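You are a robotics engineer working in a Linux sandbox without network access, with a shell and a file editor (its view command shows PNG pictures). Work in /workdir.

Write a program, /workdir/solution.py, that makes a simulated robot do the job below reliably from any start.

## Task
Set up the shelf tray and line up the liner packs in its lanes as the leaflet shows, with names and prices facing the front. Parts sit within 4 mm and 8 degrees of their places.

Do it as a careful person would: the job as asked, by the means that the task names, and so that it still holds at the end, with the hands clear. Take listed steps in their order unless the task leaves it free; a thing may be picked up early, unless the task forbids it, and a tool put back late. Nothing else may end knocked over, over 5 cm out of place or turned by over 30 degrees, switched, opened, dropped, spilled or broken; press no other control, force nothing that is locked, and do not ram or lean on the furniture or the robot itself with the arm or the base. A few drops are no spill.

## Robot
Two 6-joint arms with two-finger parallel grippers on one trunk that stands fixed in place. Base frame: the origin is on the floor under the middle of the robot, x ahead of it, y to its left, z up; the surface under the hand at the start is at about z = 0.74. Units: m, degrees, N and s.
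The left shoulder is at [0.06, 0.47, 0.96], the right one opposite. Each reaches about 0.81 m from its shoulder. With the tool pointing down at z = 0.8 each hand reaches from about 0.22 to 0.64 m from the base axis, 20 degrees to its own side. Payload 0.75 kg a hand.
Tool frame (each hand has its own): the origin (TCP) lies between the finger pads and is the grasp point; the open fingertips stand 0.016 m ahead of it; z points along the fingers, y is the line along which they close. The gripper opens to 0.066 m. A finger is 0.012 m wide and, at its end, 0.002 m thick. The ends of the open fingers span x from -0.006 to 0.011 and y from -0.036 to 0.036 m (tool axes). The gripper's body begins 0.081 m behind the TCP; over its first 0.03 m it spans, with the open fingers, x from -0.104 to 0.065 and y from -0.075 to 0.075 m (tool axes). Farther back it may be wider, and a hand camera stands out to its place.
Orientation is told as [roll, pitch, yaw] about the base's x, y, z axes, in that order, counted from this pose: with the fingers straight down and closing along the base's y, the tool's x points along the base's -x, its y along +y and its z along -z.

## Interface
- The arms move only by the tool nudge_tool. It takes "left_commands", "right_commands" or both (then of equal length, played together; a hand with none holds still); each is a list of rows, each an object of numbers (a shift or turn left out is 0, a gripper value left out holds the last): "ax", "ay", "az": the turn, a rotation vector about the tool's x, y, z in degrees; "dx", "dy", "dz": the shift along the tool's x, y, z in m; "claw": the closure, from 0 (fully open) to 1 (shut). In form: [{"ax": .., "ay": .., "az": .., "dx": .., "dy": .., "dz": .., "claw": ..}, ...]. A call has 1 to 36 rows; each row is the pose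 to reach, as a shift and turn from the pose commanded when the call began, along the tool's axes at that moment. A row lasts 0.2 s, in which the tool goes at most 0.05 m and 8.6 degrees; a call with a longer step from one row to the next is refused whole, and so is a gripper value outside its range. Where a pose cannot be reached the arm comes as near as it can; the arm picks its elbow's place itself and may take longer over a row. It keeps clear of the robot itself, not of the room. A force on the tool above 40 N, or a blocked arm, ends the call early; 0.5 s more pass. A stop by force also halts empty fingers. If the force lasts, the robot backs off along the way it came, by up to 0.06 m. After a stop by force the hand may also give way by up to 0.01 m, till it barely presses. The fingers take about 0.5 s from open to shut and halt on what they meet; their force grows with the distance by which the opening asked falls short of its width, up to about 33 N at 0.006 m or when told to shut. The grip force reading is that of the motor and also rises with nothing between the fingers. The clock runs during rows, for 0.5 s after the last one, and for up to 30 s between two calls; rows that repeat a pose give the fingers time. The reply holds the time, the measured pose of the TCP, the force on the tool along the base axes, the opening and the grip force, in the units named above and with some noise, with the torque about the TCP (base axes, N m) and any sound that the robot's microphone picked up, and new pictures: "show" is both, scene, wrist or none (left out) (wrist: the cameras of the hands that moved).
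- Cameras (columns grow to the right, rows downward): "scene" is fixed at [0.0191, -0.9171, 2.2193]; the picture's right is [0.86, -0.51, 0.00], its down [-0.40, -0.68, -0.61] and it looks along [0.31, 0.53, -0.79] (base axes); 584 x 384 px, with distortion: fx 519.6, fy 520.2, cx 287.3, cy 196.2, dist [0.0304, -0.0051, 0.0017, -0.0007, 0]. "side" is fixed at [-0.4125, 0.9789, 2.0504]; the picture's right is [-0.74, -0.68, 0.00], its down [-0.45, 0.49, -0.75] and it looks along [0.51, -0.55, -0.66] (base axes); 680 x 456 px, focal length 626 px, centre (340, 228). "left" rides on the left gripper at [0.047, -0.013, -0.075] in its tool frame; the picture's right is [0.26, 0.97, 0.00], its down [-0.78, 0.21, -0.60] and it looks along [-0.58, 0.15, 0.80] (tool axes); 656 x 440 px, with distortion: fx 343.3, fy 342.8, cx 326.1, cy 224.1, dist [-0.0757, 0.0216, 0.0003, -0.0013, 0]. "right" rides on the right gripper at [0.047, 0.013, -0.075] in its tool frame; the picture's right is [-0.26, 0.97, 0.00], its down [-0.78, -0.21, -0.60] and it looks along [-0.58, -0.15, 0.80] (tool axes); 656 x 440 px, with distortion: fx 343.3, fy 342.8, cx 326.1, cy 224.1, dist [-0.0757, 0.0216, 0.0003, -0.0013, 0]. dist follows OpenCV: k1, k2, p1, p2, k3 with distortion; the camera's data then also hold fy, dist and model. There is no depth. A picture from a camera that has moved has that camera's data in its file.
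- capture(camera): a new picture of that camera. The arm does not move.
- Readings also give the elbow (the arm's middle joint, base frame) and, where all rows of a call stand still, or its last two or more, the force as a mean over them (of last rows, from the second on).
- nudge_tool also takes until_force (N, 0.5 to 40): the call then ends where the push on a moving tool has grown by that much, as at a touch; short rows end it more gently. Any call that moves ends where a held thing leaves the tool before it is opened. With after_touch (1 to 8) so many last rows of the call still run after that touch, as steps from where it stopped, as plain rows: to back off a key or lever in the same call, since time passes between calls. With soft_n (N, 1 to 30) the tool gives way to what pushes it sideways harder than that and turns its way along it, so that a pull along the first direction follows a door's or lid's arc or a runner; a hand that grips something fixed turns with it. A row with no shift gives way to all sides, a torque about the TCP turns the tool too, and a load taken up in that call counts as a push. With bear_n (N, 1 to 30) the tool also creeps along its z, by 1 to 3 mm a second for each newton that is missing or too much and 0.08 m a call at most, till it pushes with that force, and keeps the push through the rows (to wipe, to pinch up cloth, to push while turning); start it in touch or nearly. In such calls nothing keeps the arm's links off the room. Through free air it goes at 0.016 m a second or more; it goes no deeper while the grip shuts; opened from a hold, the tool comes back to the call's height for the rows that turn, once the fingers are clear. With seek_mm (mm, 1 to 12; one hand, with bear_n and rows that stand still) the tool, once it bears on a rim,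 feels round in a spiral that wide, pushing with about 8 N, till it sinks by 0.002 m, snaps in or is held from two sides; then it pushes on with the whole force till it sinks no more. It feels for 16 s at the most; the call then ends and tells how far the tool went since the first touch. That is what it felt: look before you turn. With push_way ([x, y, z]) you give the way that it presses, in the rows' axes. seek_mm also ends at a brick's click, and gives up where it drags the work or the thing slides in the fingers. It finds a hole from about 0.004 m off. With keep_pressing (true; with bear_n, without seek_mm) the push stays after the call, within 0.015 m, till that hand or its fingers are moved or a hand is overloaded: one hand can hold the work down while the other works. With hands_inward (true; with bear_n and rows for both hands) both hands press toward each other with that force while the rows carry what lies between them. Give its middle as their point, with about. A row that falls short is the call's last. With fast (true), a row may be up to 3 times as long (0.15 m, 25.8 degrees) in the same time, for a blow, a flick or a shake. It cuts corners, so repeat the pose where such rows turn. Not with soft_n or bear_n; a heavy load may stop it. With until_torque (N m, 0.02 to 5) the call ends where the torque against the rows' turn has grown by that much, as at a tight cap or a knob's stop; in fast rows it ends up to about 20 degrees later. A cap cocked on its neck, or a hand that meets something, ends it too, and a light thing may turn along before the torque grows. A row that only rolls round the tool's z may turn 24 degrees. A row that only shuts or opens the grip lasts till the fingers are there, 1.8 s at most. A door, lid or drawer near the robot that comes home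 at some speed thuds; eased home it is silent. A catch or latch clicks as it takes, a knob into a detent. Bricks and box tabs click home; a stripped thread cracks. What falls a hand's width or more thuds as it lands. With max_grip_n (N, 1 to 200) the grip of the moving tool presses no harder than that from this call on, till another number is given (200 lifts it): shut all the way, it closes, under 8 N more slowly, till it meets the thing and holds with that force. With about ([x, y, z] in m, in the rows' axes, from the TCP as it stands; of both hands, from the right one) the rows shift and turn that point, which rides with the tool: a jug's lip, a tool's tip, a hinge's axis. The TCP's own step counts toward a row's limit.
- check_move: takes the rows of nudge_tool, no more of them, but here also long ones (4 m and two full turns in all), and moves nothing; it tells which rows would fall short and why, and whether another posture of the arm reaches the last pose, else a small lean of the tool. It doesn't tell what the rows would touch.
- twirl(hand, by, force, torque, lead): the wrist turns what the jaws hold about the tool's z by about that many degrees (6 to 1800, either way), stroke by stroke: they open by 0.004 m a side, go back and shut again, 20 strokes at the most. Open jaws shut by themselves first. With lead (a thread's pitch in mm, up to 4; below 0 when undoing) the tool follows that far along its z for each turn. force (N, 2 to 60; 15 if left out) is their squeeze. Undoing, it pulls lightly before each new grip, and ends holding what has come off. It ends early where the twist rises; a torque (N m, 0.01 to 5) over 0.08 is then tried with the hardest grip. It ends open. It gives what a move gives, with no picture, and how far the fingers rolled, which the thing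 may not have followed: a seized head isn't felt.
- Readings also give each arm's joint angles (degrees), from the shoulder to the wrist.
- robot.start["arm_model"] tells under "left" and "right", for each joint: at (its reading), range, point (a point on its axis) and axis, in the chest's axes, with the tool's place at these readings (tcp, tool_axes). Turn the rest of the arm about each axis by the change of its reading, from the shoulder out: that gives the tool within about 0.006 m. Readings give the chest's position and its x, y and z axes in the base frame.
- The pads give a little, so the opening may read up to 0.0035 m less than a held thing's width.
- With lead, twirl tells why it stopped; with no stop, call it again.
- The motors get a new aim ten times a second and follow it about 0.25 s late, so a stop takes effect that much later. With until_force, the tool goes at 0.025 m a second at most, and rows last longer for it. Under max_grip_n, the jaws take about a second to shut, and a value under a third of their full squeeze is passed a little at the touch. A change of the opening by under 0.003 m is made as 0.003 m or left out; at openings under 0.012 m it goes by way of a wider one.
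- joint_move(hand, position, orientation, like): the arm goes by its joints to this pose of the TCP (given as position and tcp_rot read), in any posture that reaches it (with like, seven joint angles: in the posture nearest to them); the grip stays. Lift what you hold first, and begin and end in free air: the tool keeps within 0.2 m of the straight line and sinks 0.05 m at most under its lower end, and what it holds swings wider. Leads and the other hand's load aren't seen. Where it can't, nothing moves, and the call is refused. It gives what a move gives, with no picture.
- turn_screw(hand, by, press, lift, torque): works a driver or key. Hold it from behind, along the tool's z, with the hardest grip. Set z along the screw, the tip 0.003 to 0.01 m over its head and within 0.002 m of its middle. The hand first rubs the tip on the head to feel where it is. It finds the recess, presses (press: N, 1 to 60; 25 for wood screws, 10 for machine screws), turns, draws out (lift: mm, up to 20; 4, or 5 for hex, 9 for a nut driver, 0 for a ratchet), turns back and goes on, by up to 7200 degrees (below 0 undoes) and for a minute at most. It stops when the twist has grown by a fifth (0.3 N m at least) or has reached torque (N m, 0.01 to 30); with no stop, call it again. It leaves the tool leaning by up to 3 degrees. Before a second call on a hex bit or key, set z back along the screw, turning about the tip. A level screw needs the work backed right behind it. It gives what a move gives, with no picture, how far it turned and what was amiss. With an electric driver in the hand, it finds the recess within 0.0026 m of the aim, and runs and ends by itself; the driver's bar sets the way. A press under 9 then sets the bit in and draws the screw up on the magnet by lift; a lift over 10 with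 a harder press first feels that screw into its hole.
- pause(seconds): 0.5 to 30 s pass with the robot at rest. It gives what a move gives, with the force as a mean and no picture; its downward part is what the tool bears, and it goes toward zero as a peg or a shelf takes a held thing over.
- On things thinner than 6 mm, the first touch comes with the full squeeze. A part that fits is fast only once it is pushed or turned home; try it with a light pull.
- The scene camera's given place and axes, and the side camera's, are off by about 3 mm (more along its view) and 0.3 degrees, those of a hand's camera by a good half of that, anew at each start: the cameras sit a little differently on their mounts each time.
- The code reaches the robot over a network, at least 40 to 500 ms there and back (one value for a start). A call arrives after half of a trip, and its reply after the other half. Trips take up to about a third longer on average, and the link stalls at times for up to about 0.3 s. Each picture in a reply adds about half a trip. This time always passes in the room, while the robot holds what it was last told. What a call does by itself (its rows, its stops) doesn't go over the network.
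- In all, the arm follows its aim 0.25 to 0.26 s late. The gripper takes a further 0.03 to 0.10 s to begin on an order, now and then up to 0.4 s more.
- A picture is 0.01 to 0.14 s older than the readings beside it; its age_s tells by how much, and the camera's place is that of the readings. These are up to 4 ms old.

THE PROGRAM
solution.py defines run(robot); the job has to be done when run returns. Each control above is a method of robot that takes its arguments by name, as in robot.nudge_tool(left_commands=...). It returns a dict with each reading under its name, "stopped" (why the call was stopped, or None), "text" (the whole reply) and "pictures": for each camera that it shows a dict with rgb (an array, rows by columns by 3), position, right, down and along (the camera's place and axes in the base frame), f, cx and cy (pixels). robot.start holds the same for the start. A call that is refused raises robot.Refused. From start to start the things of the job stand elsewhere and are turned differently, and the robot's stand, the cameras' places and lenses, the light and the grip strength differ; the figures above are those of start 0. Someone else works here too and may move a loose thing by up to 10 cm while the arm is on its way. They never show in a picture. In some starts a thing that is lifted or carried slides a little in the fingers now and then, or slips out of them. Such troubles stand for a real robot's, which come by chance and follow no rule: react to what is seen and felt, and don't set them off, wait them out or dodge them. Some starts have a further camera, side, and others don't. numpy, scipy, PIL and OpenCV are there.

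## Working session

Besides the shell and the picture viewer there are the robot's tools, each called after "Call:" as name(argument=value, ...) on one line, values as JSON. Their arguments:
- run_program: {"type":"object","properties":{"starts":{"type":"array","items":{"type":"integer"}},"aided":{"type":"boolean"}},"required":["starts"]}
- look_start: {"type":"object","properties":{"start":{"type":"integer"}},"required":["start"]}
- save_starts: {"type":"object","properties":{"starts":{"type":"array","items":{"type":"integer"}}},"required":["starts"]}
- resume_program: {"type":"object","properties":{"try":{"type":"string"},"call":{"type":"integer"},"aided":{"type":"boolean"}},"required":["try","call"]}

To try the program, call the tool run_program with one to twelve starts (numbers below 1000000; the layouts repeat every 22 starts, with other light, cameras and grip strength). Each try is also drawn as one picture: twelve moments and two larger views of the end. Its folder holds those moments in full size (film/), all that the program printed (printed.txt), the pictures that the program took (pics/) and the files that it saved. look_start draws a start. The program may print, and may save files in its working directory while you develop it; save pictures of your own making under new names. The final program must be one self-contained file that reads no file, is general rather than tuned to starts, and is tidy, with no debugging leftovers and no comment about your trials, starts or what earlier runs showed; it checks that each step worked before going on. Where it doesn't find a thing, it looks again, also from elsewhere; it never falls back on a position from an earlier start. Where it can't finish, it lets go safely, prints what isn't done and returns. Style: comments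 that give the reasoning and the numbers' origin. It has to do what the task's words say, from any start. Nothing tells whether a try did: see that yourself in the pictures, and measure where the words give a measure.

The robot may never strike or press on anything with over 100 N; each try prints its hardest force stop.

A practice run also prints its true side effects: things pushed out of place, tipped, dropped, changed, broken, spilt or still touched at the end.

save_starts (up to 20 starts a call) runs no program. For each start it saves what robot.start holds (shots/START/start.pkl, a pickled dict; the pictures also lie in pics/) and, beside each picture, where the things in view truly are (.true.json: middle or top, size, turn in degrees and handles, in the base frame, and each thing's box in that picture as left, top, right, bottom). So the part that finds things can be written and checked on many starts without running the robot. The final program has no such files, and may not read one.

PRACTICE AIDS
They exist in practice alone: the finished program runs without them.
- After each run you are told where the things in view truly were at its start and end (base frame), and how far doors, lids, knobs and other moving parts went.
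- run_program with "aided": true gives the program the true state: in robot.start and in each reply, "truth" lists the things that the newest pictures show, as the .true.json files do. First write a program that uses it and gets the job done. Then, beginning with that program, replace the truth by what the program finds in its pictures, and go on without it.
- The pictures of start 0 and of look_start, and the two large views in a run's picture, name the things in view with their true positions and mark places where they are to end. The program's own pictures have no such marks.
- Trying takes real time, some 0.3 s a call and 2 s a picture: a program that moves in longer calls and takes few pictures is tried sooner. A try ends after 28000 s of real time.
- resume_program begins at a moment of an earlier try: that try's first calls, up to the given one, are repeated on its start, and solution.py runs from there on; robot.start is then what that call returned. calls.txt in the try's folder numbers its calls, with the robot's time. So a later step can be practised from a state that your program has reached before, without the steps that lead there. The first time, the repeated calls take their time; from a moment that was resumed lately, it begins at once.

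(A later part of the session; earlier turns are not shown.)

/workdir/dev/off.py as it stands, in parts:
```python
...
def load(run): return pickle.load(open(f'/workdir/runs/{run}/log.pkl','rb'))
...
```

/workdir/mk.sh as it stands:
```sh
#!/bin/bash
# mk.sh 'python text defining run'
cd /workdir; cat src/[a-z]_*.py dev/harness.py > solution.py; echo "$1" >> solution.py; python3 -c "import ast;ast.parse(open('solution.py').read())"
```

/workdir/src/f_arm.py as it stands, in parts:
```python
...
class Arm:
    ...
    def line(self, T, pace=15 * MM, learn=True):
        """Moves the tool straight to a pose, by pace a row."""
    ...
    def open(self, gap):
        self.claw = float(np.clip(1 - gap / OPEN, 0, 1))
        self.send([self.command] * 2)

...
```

```bash
cd /workdir && cat dev/t14.py | head -40; cat dev/t72.py | head -30; ls runs/002_start0/pics runs/003_start0/pics runs/005_start0/pics| head -70; cat dev/e1.py | head -40
```

```text
from vz import *
import kin
mounts=pickle.load(open('dev/mounts.pkl','rb'))
def scene(truth,y0=0.05):
    tray=Frame(shift(0.55,y0,0.748),None,tray_shape())
    mat=Frame(shift(0.55,y0,0.748),None,Shape([(box((-167.6,169.3),(-429,429),(-.1,0)),'mat'),(box((-167.58,169.28),(-428.98,428.98),(-8,-.2)),'rim')]))
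    table=Frame(shift(0.55,y0,0.748),None,Shape([(box((-340,400),(-2000,650),(-40,-8)),'table'),(np.r_[box((180,185),(-200,200),(-8,)),box((260,265),(-200,200),(260,))],'leaflet')]))
    P=[Frame(shift(0.588,y0-y,0.748),None,plate_shape(*a)) for y,a in[(0.16,(245,42,'teal')),(0.21,(245,42,'teal')),(0.26,(245,42,'teal')),(0.3135,(192,70,'black')),(0.37,(192,38,'yellow'))]]
    K=[Frame(flat(*t['centre'][:2],0.748,t['yaw']),None,Shape([(box((-42,42),(-28,28),(0,62)),t['name'].split()[0])])) for t in truth if 'pack' in t['name']]
    return tray,mat,table,P,K
if __name__=='__main__':
  out={}
  for st in(0,5):
    L=pickle.load(open(f'runs/007_start{st}/log.pkl','rb'))
    truth={tuple(t['centre']):t for l in L for t in l[3].get('truth',[])}.values()
    tray,mat,table,P,K=scene(truth);S=[tray,mat,table]+P+K
    for H in('left','right'):
        rows=[];ims=[]
        for t,h,qc,r in L:
            if t!='cal' or h!=H or h not in r['pictures']: continue
            T0=pose(kin.rpy(*r[h+'_tcp_rot']),r[h+'_position']);wr=Frame(T0@shift(z=-0.1));tool=Frame(shift(z=0.1),wr)
            v=View(r['pictures'][h],Frame(mounts[st,h],tool))
            v.hide([Frame(shift(y=s*r[h+'_finger_gap']/2),tool,sh) for s in(-1,1) for sh in finger_shapes(s)],6)
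            t0=time.time();f=Fit([v],[tray,mat],S,{wr:spread(6,2.5)},search=True)
            T=tool.world();rows.append((qc,np.delete(r[h+'_joint angles'],2),T0,T,f.uncertainty(wr),f.support()))
            print(round(f.support()[0],2),end=' ')
            ims.append(draw(v,f.outlines[0]))
        out[st,H]=rows
        mont(ims[:12],f'v/c{st}{H}.png',3,0.66)
  pickle.dump(out,open('dev/cal.pkl','wb'))
exec(open('/workdir/dev/off.py').read())
import glob
np.set_printoptions(precision=1)
for run in [f.split('/')[-1] for a in sys.argv[1:] for f in sorted(glob.glob(f'/workdir/runs/{a}*'))]:
    log=load(run);M=meas(run);job,r=calibrated(run);print(run)
    for i,m in enumerate(M):
        if m['part'] is None: continue
        kind,T,tag,_=m['before']['parts'][m['part']]
        if tag not in(0,1) or kind!='divider': continue
        arm=job.arms[tag];k=m['call']
        P=min([p for pl in leaflet_steps(Frame(m['tray']))[1:4] for p in pl.poses()],key=lambda p:np.linalg.norm(difference(p,m['T'])*(1,1,.2,.01,.01,.1)))
        if abs((inv(m['tray'])@P)[1,3])>.01 or tag==0: continue
        s=np.sign(P[0,0]);x=mmdeg(difference(P,m['T']@shift(z=0)))*(s,s,1,s,s,1)
        ks=[j for j in range(k,k-12,-1) if arm.name+'_commands' in log[j][1]][:2];tips=[]
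        for j in ks: arm.read(log[j][2]);tips.append(apply(inv(m['tray'])@arm.tool.T,TIP)/MM)
        tr=log[k][2]['truth']; tray=next((t for t in tr if 'tray' in t['name']),None)
        c=apply(m['T'],21*MM*Z); t=min(tr,key=lambda t:np.linalg.norm(t['centre']-c))
        e=((c-m['tray'][:3,3]+m['tray'][2,3]*Z)-(np.array(t['centre'])-np.r_[tray['centre'][:2],0]))/MM if tray else ''
        print(' ',k,'LR'[tag],'grip %.0f'%(inv(T)[0,3]/MM),'ok' if m['ok'] else 'NO','est',x,'est-true',e,t['tilt'],'| tip',tips[1],'->',tips[0])
runs/002_start0/pics:
000_left.json
000_left.png
000_right.json
000_right.png
000_scene.json
000_scene.png
000_side.json
000_side.png
002_left.json
002_left.png
003_left.json
003_left.png
005_left.json
005_left.png
006_left.json
006_left.png
007_left.json
007_left.png
008_left.json
008_left.png
010_left.json
010_left.png
011_left.json
011_left.png
012_left.json
012_left.png
014_left.json
014_left.png
015_left.json
015_left.png
016_left.json
016_left.png
016_scene.json
016_scene.png
017_right.json
017_right.png
018_right.json
018_right.png
019_right.json
019_right.png
021_right.json
021_right.png
022_right.json
022_right.png
024_right.json
024_right.png

runs/003_start0/pics:
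000_left.json
000_left.png
000_right.json
000_right.png
000_scene.json
000_scene.png
000_side.json
000_side.png
002_left.json
002_left.png
003_left.json
003_left.png
005_left.json
005_left.png
006_left.json
006_left.png
007_left.json
007_left.png
009_left.json
009_left.png
010_left.json
exec(open('/workdir/dev/ed.py').read())
f='src/f_arm.py'
sub(f,'''HIGH = np.array([120, 66, 140, 110, 118, 165])
''','''HIGH = np.array([120, 66, 140, 110, 118, 165])
SLACK = np.array([8, 4, 8, 8, 7, 8])    # how far a move that was planned inside these limits may still pass them
''')
sub(f,'''np.minimum(np.minimum(self.q - LOW, HIGH - self.q) - 1, -4)).any():''','''np.minimum(np.minimum(self.q - LOW, HIGH - self.q) - 1, -SLACK)).any():''')
sub(f,'''    def grips(self, part):
''','''    def rise(self):
        """Lifts the fingertips, and what they hold, straight up until they are over all parts."""
        for _ in range(4):      # friction in the joints can stop a move
            lowest = min(apply(thing.world(), thing.shape.corners)[:, 2].min()
                         for thing in filter(None, self.hand()[:2] + [self.held]))
            if lowest > MAT_TOP + LIFT - 10 * MM:
                return
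            self.line(shift(z=MAT_TOP + LIFT - lowest) @ self.tool.T)
        raise Stuck(f"the {self.name} hand doesn't come up")

    def grips(self, part):
''')
sub(f,'''# Spread of what the readings''','''LIFT = 85 * MM          # carries a part's underside over the tallest one, the 70 mm back plate
# Spread of what the readings''')
f='src/g_job.py'
sub(f,'''LIFT = 85 * MM          # carries a part's underside over the tallest one, the 70 mm back plate
''','')
sub(f,'''"fence": 10 * MM,''','''"fence": 14 * MM,''')
sub(f,'''    def holds(self, part, shift_mm=2.5, turn_deg=6):
        """Well inside the 4 mm and 8 degrees asked for; a plate has to be down in its slot at both ends."""
        x = self.offset(part)
        return (np.linalg.norm(x[:2]) < shift_mm * MM and np.linalg.norm(x[3:]) < turn_deg * DEG
                and x[2] + abs(x[4]) * part.length / 2 < 5 * MM)
''','''    def filled(self, shift_mm=2.8, turn_deg=7):
        """Inside the 4 mm and 8 degrees asked for by what a picture may err; a plate has to be down at both ends."""
        if self.part is None:
            return False
        x = self.offset(self.part)
        return (np.linalg.norm(x[:2]) < shift_mm * MM and np.linalg.norm(x[3:]) < turn_deg * DEG
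                and x[2] + abs(x[4]) * self.part.length / 2 < 5 * MM)
''')
sub(f,'''    def offset(self, part):
```

```bash
cd /workdir && python3 - <<'EOF'
import glob,json,numpy as np,cv2
rows=[]
for f in glob.glob('runs/00[2-8]_start0/pics/*_[lr]*.json'):
    d=json.load(open(f))
    if 'position' not in d or 'true' in f: continue
    p=np.array(d['position']);a=np.array(d['along'])
    c=np.array([0.77,0.05,0.88]); v=c-p; dist=np.linalg.norm(v)
    if v@a/dist>0.75: rows.append((round(dist,3),round(v@a/dist,2),f))
for r in sorted(rows)[:12]: print(r)
ims=[cv2.imread(r[2][:-5]+'.png') for r in sorted(rows)[:4]]
cv2.imwrite('v/a.png',np.vstack([np.hstack(ims[:2]),np.hstack(ims[2:])]))
EOF
```

```text
(np.float64(0.195), np.float64(0.91), 'runs/003_start0/pics/005_left.json')
(np.float64(0.233), np.float64(0.78), 'runs/003_start0/pics/009_left.json')
(np.float64(0.244), np.float64(0.93), 'runs/003_start0/pics/003_left.json')
(np.float64(0.25), np.float64(0.82), 'runs/003_start0/pics/007_left.json')
(np.float64(0.267), np.float64(0.93), 'runs/002_start0/pics/008_left.json')
(np.float64(0.268), np.float64(0.93), 'runs/002_start0/pics/010_left.json')
(np.float64(0.271), np.float64(0.93), 'runs/002_start0/pics/007_left.json')
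(np.float64(0.298), np.float64(0.94), 'runs/006_start0/pics/044_left.json')
(np.float64(0.304), np.float64(0.94), 'runs/006_start0/pics/042_left.json')
(np.float64(0.308), np.float64(0.97), 'runs/006_start0/pics/040_left.json')
(np.float64(0.312), np.float64(0.95), 'runs/006_start0/pics/036_left.json')
(np.float64(0.315), np.float64(0.95), 'runs/006_start0/pics/037_left.json')
```

View /workdir/v/a.png

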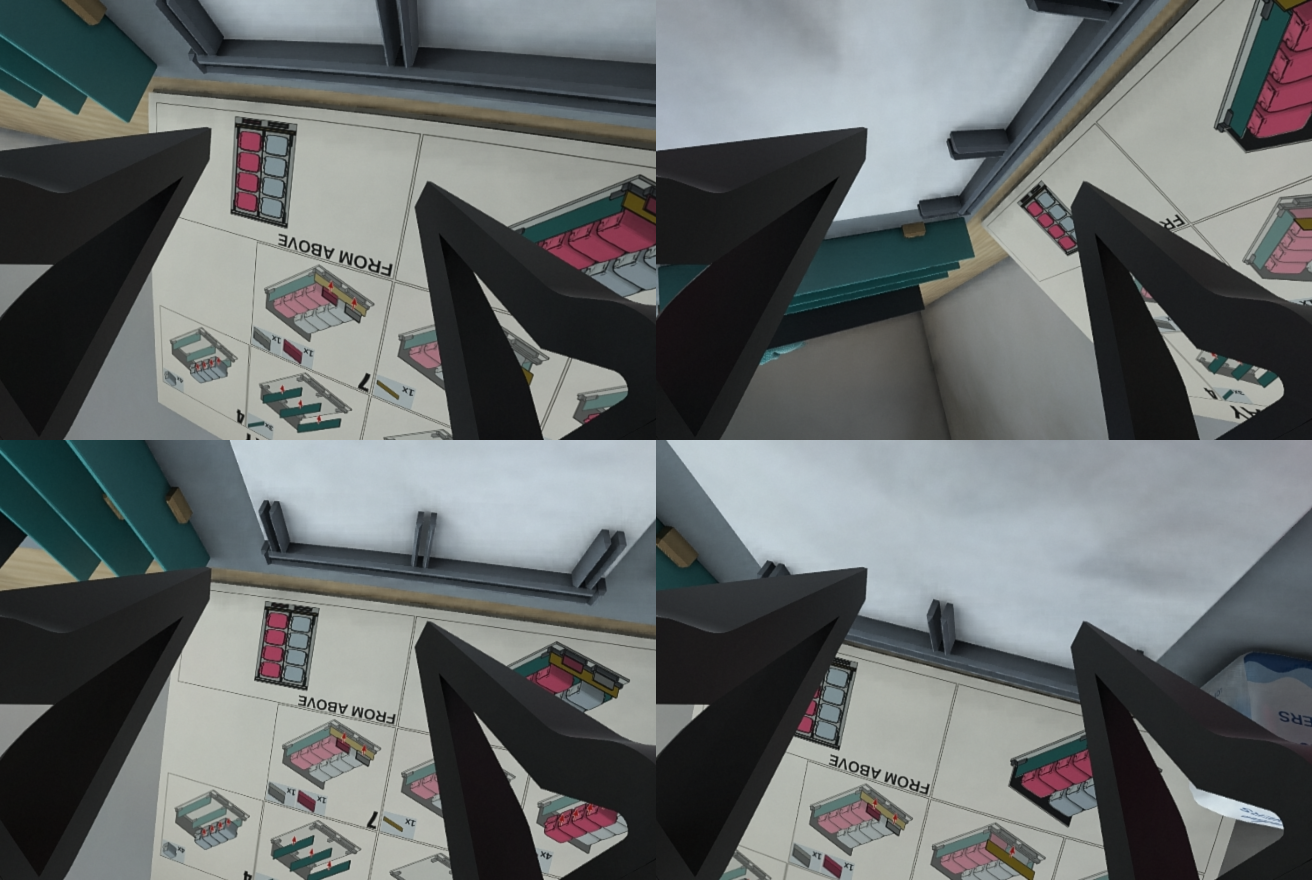

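```bash
cd /workdir && cat > dev/t86.py <<'EOF'
import json,numpy as np,cv2
from scipy.optimize import least_squares
def load(f):
    d=json.load(open(f+'.json')); im=cv2.imread(f+'.png')
    K=np.array([[d['f'],0,d['cx']],[0,d.get('fy',d['f']),d['cy']],[0,0,1]]); return im,K,np.array(d['dist'])
im,K,D=load('runs/003_start0/pics/005_left')
big=cv2.resize(im[105:240,215:315],None,fx=8,fy=8,interpolation=cv2.INTER_CUBIC)
cv2.imwrite('v/a.png',(255*(big/255.)**0.75).astype('uint8'))
EOF
python3 dev/t86.py
```

```text
(no output)
```

View /workdir/v/a.png

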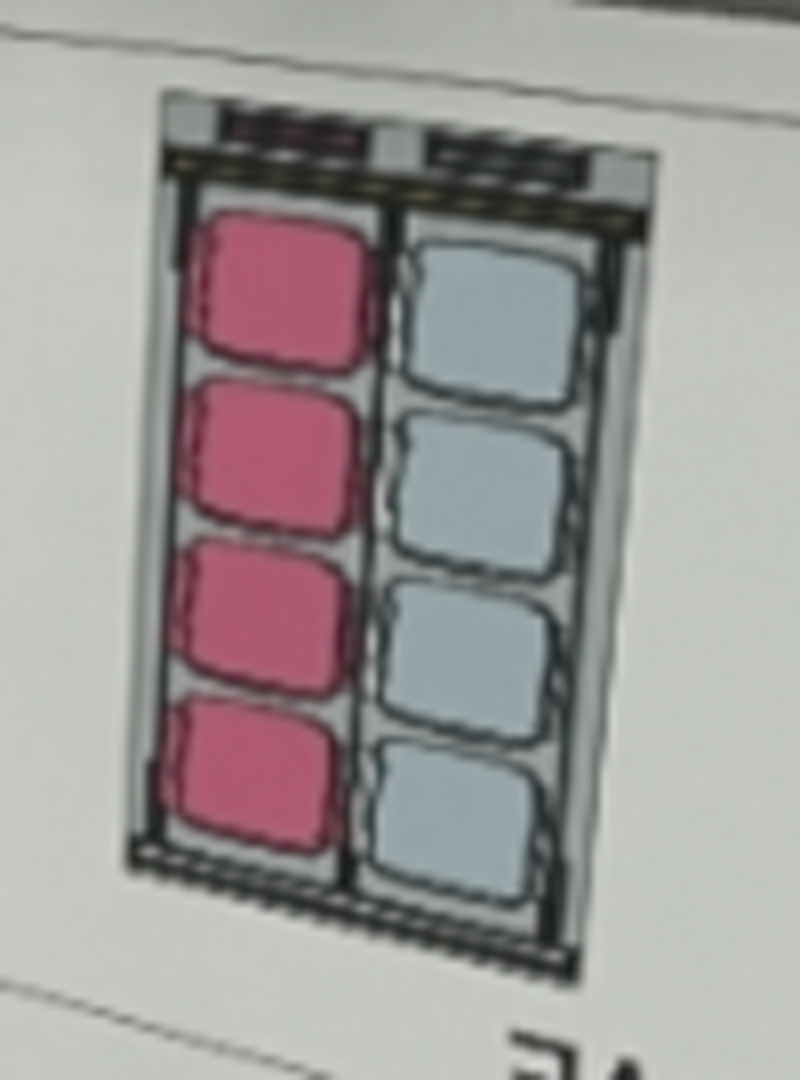

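```bash
cd /workdir && cat >> dev/t86.py <<'EOF'
c=np.array([(165,92),(657,155),(577,987),(126,868)],float); c=(c+0.5)/8-0.5+(215,105)
u=cv2.undistortPoints(c[:,None],K,D)[:,0]
tray=np.array([(-145.7,-102),(-145.7,102),(145.3,102),(145.3,-102)])
H=cv2.getPerspectiveTransform(tray.astype('f4'),u.astype('f4'))
xs=np.arange(-160,160,0.25); ys=np.arange(-115,115,0.25)
P=np.stack(np.meshgrid(xs,ys),-1).reshape(-1,1,2)
n=cv2.perspectiveTransform(P,H)[:,0]
px=cv2.projectPoints(np.c_[n,np.ones(len(n))],np.zeros(3),np.zeros(3),K,D)[0].reshape(len(ys),len(xs),2).astype('f4')
R=cv2.remap(im,px[...,0],px[...,1],cv2.INTER_CUBIC).astype(float)
g=R.mean(2)
for name,y in (('rose',-44),('plain',44)):
    band=(abs(ys-y)<14); p=g[band].mean(0)
    mins=[xs[i] for i in range(8,len(xs)-8) if p[i]==p[i-8:i+9].min() and p[i]<np.median(p[max(i-40,0):i+40])-8]
    print(name,'dark lines at',mins)
    col=(R[...,2]-R[...,1]) if name=='rose' else (R[...,0]-R[...,2])
    q=col[band].mean(0); thr=(np.percentile(q,80)+max(np.percentile(q,5),0))/2; on=q>thr
    e=xs[1:][on[1:]!=on[:-1]]; print('   colour edges',e,'centres',(e[::2][:len(e)//2]+e[1::2])/2)
for name,x in (('x',97),('x',38),('x',-21),('x',-80)):
    p=g[:,abs(xs-x)<8].mean(1)
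    print(x,[ys[i] for i in range(6,len(ys)-6) if p[i]==p[i-6:i+7].min() and p[i]<np.median(p[max(i-60,0):i+60])-8])
out=(255*(R.clip(0,255)/255.)**0.75).astype('uint8').copy()
T=lambda x,y:(int((x+160)*4),int((y+115)*4))
for x in (97.0,37.8,-21.4,-80.6):
    for y in (-44.2,44.2): cv2.rectangle(out,T(x-25.5,y-36.5),T(x+25.5,y+36.5),(0,255,0),1)
for x in (137.9,-122,-136.8): cv2.line(out,T(x,-110),T(x,110),(0,255,255),1)
for y in (-88.4,0,88.4): cv2.line(out,T(-150,y),T(150,y),(255,255,0),1)
cv2.imwrite('v/a.png',out)
EOF
python3 dev/t86.py
```

```text
rose dark lines at [np.float64(-140.0), np.float64(-119.5), np.float64(-107.25), np.float64(-56.25), np.float64(-48.25), np.float64(3.25), np.float64(62.25), np.float64(70.5), np.float64(121.25), np.float64(133.75), np.float64(140.75)]
   colour edges [-106.5   -57.75  -47.5     1.75   11.5    60.75   70.75  119.75] centres [-82.125 -22.875  36.125  95.25 ]
plain dark lines at [np.float64(-140.5), np.float64(-125.0), np.float64(-119.5), np.float64(-108.25), np.float64(-55.75), np.float64(-48.75), np.float64(3.75), np.float64(62.75), np.float64(69.5), np.float64(121.75), np.float64(133.5), np.float64(140.75)]
   colour edges [-107.5   -58.    -48.75    1.75   10.75   60.5    70.    120.  ] centres [-82.75  -23.5    35.625  95.   ]
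97 [np.float64(-101.25), np.float64(-89.0), np.float64(-79.25), np.float64(-8.25), np.float64(-2.5), np.float64(8.75), np.float64(78.75), np.float64(88.0), np.float64(101.0)]
38 [np.float64(-101.0), np.float64(-88.75), np.float64(-79.25), np.float64(-9.25), np.float64(-1.0), np.float64(8.75), np.float64(79.0), np.float64(87.5), np.float64(101.25)]
-21 [np.float64(-101.0), np.float64(-88.75), np.float64(-79.5), np.float64(-8.0), np.float64(-2.0), np.float64(8.75), np.float64(79.25), np.float64(87.5), np.float64(101.25)]
-80 [np.float64(-101.25), np.float64(-89.0), np.float64(-79.75), np.float64(-9.5), np.float64(-1.25), np.float64(8.25), np.float64(79.25), np.float64(87.5), np.float64(100.75)]
```

View /workdir/v/a.png

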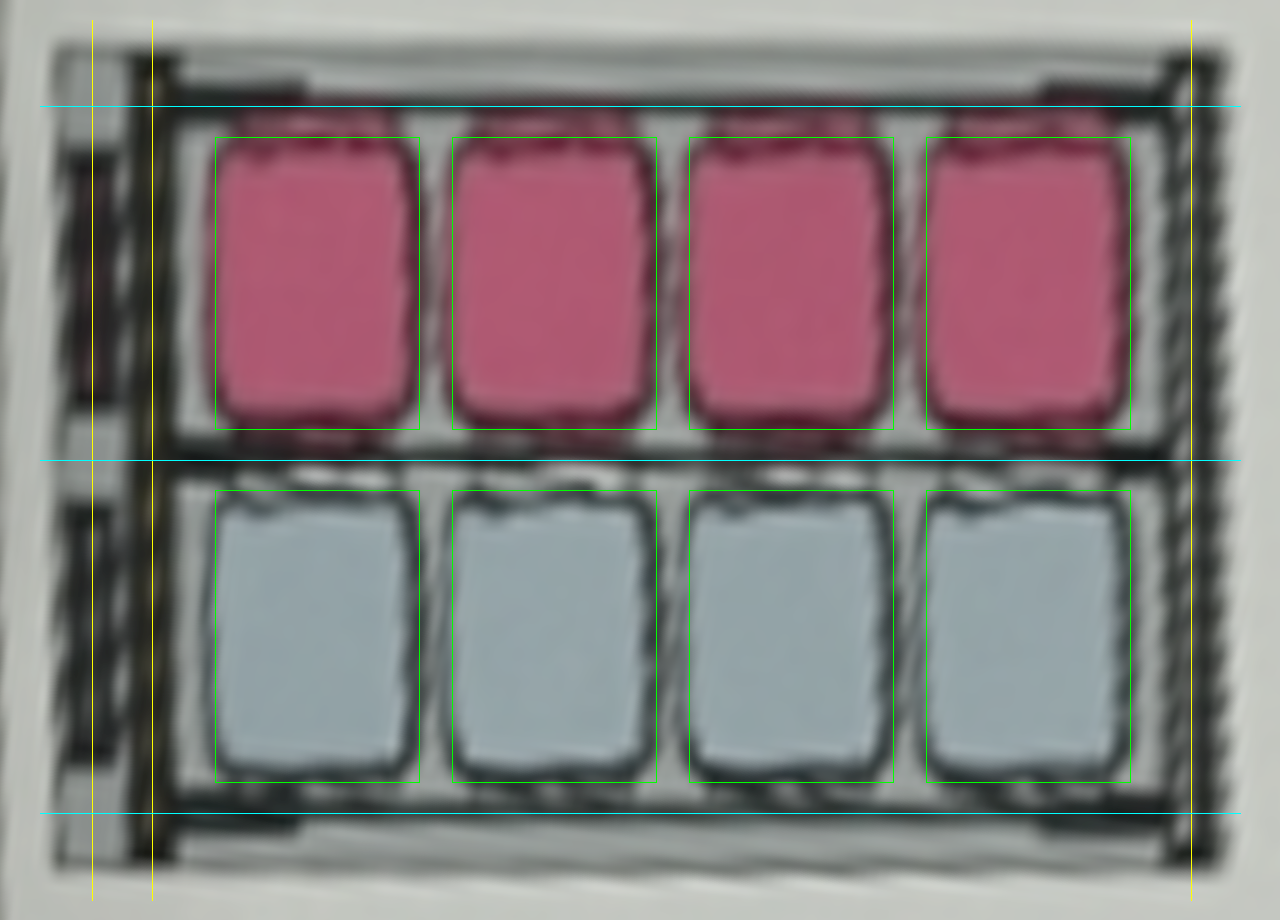

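```bash
cd /workdir && cat dev/t70.py; python3 dev/t70.py 032 | cut -c1-200 | tail -30
```

```text
import re,sys,glob,numpy as np
np.set_printoptions(precision=2,suppress=True)
def nums(s): return np.array(re.findall(r'-?\d+\.?\d*',s),float)
D=[];I1=[];I2=[]
for f in sum([sorted(glob.glob(f'/workdir/runs/{a}*/say.txt')) for a in sys.argv[1:]],[]):
    L=open(f).read().split('\n')
    get=lambda key:[np.r_[nums(m[1])[:2],nums(m[2])[:2]] for l in L if key in l and 'pack' in l and (m:=re.search(r'pack (?:True |False )?\[(.*?)\] TRUE \[(.*?)\]',l))]
    d,i=get('DONE'),get('INSPECT')
    if len(d)==8 and len(i)==16: D.append(d);I1.append(i[:8]);I2.append(i[8:])
    print(f.split('/')[3],len(d),len(i),'slides',sum('] slide' in l for l in L),'puts',sum('put at' in l for l in L),[l[:70] for l in L if 'FORGET' in l or 'FREE HANDS after S' in l or '!!' in l or 'picked False' in l])
for n,A in (('done',D),('insp1',I1),('insp2',I2)):
    A=np.array(A);print(n,'mean',A.mean((0,1)),'sd',A.std((0,1)),'true-meas sd',(A[...,2:]-A[...,:2]).std((0,1)))
    print('  meas y',A[...,1].mean(0),'\n  true y',A[...,3].mean(0),'\n  meas x',A[...,0].mean(0),'\n  true x',A[...,2].mean(0))
032_start25 8 16 slides 1 puts 20 ['[745] !! stopped: stopped in row 5 (left hand): the force on the tool ', '[770] !! stopped: stopped in row 4 (left hand): the force on the tool ', '[791] !! stopped
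032_start26 8 16 slides 0 puts 21 ['[507] FREE HANDS after Stuck("the rose pack doesn\'t go down")', '[621] !! stopped: stopped in row 8 (left hand): the held thing left th', '[621] FORGET rose pack[5
032_start27 8 16 slides 1 puts 20 []
032_start28 8 16 slides 1 puts 19 ['[416] FORGET plain pack[661,215,748,-85] ', '[416]   picked False gap 66.0']
032_start29 8 16 slides 1 puts 18 []
032_start30 8 16 slides 1 puts 18 []
032_start31 8 16 slides 1 puts 18 []
032_start32 8 16 slides 1 puts 18 ['[220] !! stopped: stopped in row 11 (right hand): the force on the too', '[556]   picked False gap 66.0', '[564] FORGET rose pack[655,316,748,-97] ', '[564]   picke
032_start33 4 0 slides 3 puts 10 ['[199]   picked False gap 66.0', '[207] FORGET plain pack[449,220,748,-94] ', '[207]   picked False gap 66.0', '[490] FORGET rose pack[434,250,748,1] ', '[490] FORGET
032_start34 8 16 slides 1 puts 18 ['[266]   picked False gap 66.0', '[274] FORGET plain pack[552,314,748,-90] ', '[274]   picked False gap 66.0']
032_start35 8 16 slides 0 puts 19 []
032_start36 10 32 slides 6 puts 18 ['[776]   picked False gap 53.9', '[834]   picked False gap 54.1', '[844]   picked False gap 54.1', '[858]   picked False gap 54.1']
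done mean [ 0.24 -0.05  0.55 -0.59] sd [0.91 0.81 1.16 1.85] true-meas sd [0.75 1.62]
  meas y [-0.17  0.33 -0.09 -0.39 -0.27  0.36  0.   -0.18] 
  true y [-0.9  -0.2  -0.09 -0.6  -2.1  -0.1  -0.3  -0.41] 
  meas x [-0.27  0.5  -0.32  0.23  0.48  0.59  0.8  -0.08] 
  true x [ 0.2  0.8 -0.2  0.5  0.8  1.   1.4 -0.1]
insp1 mean [ 0.26 -0.19  0.59 -0.45] sd [0.91 0.9  1.09 1.08] true-meas sd [0.64 0.5 ]
  meas y [-0.62  0.04 -0.15 -0.54 -0.55  0.1  -0.26  0.43] 
  true y [-1.   -0.3  -0.19 -0.7  -1.3  -0.2  -0.4   0.49] 
  meas x [-0.22  0.6  -0.3   0.22  0.57  0.56  0.83 -0.15] 
  true x [ 0.1  0.8 -0.2  0.5  0.8  1.   1.4  0.3]
insp2 mean [ 0.12 -0.64  0.68 -0.77] sd [0.94 1.   1.02 1.14] true-meas sd [0.51 0.57]
  meas y [-1.01 -0.82 -0.56 -0.8  -1.58 -0.48 -0.34  0.44] 
  true y [-1.48 -0.58 -0.28 -0.88 -1.82 -0.62 -0.82  0.28] 
  meas x [-0.41  0.7  -0.17  0.41 -0.    0.17  0.73 -0.43] 
  true x [ 0.34  1.34  0.34  0.74  0.73  0.83  1.14 -0.06]
```

```bash
cd /workdir && cp -r src old/src_037 && ./mk.sh 'def run(robot): dev_run(robot,main,bad=1,file=1)' && df -h /workdir | tail -1; du -sh runs
```

```text
/dev/vda        252G  9.8G   72G  13% /
8.2G	runs
```

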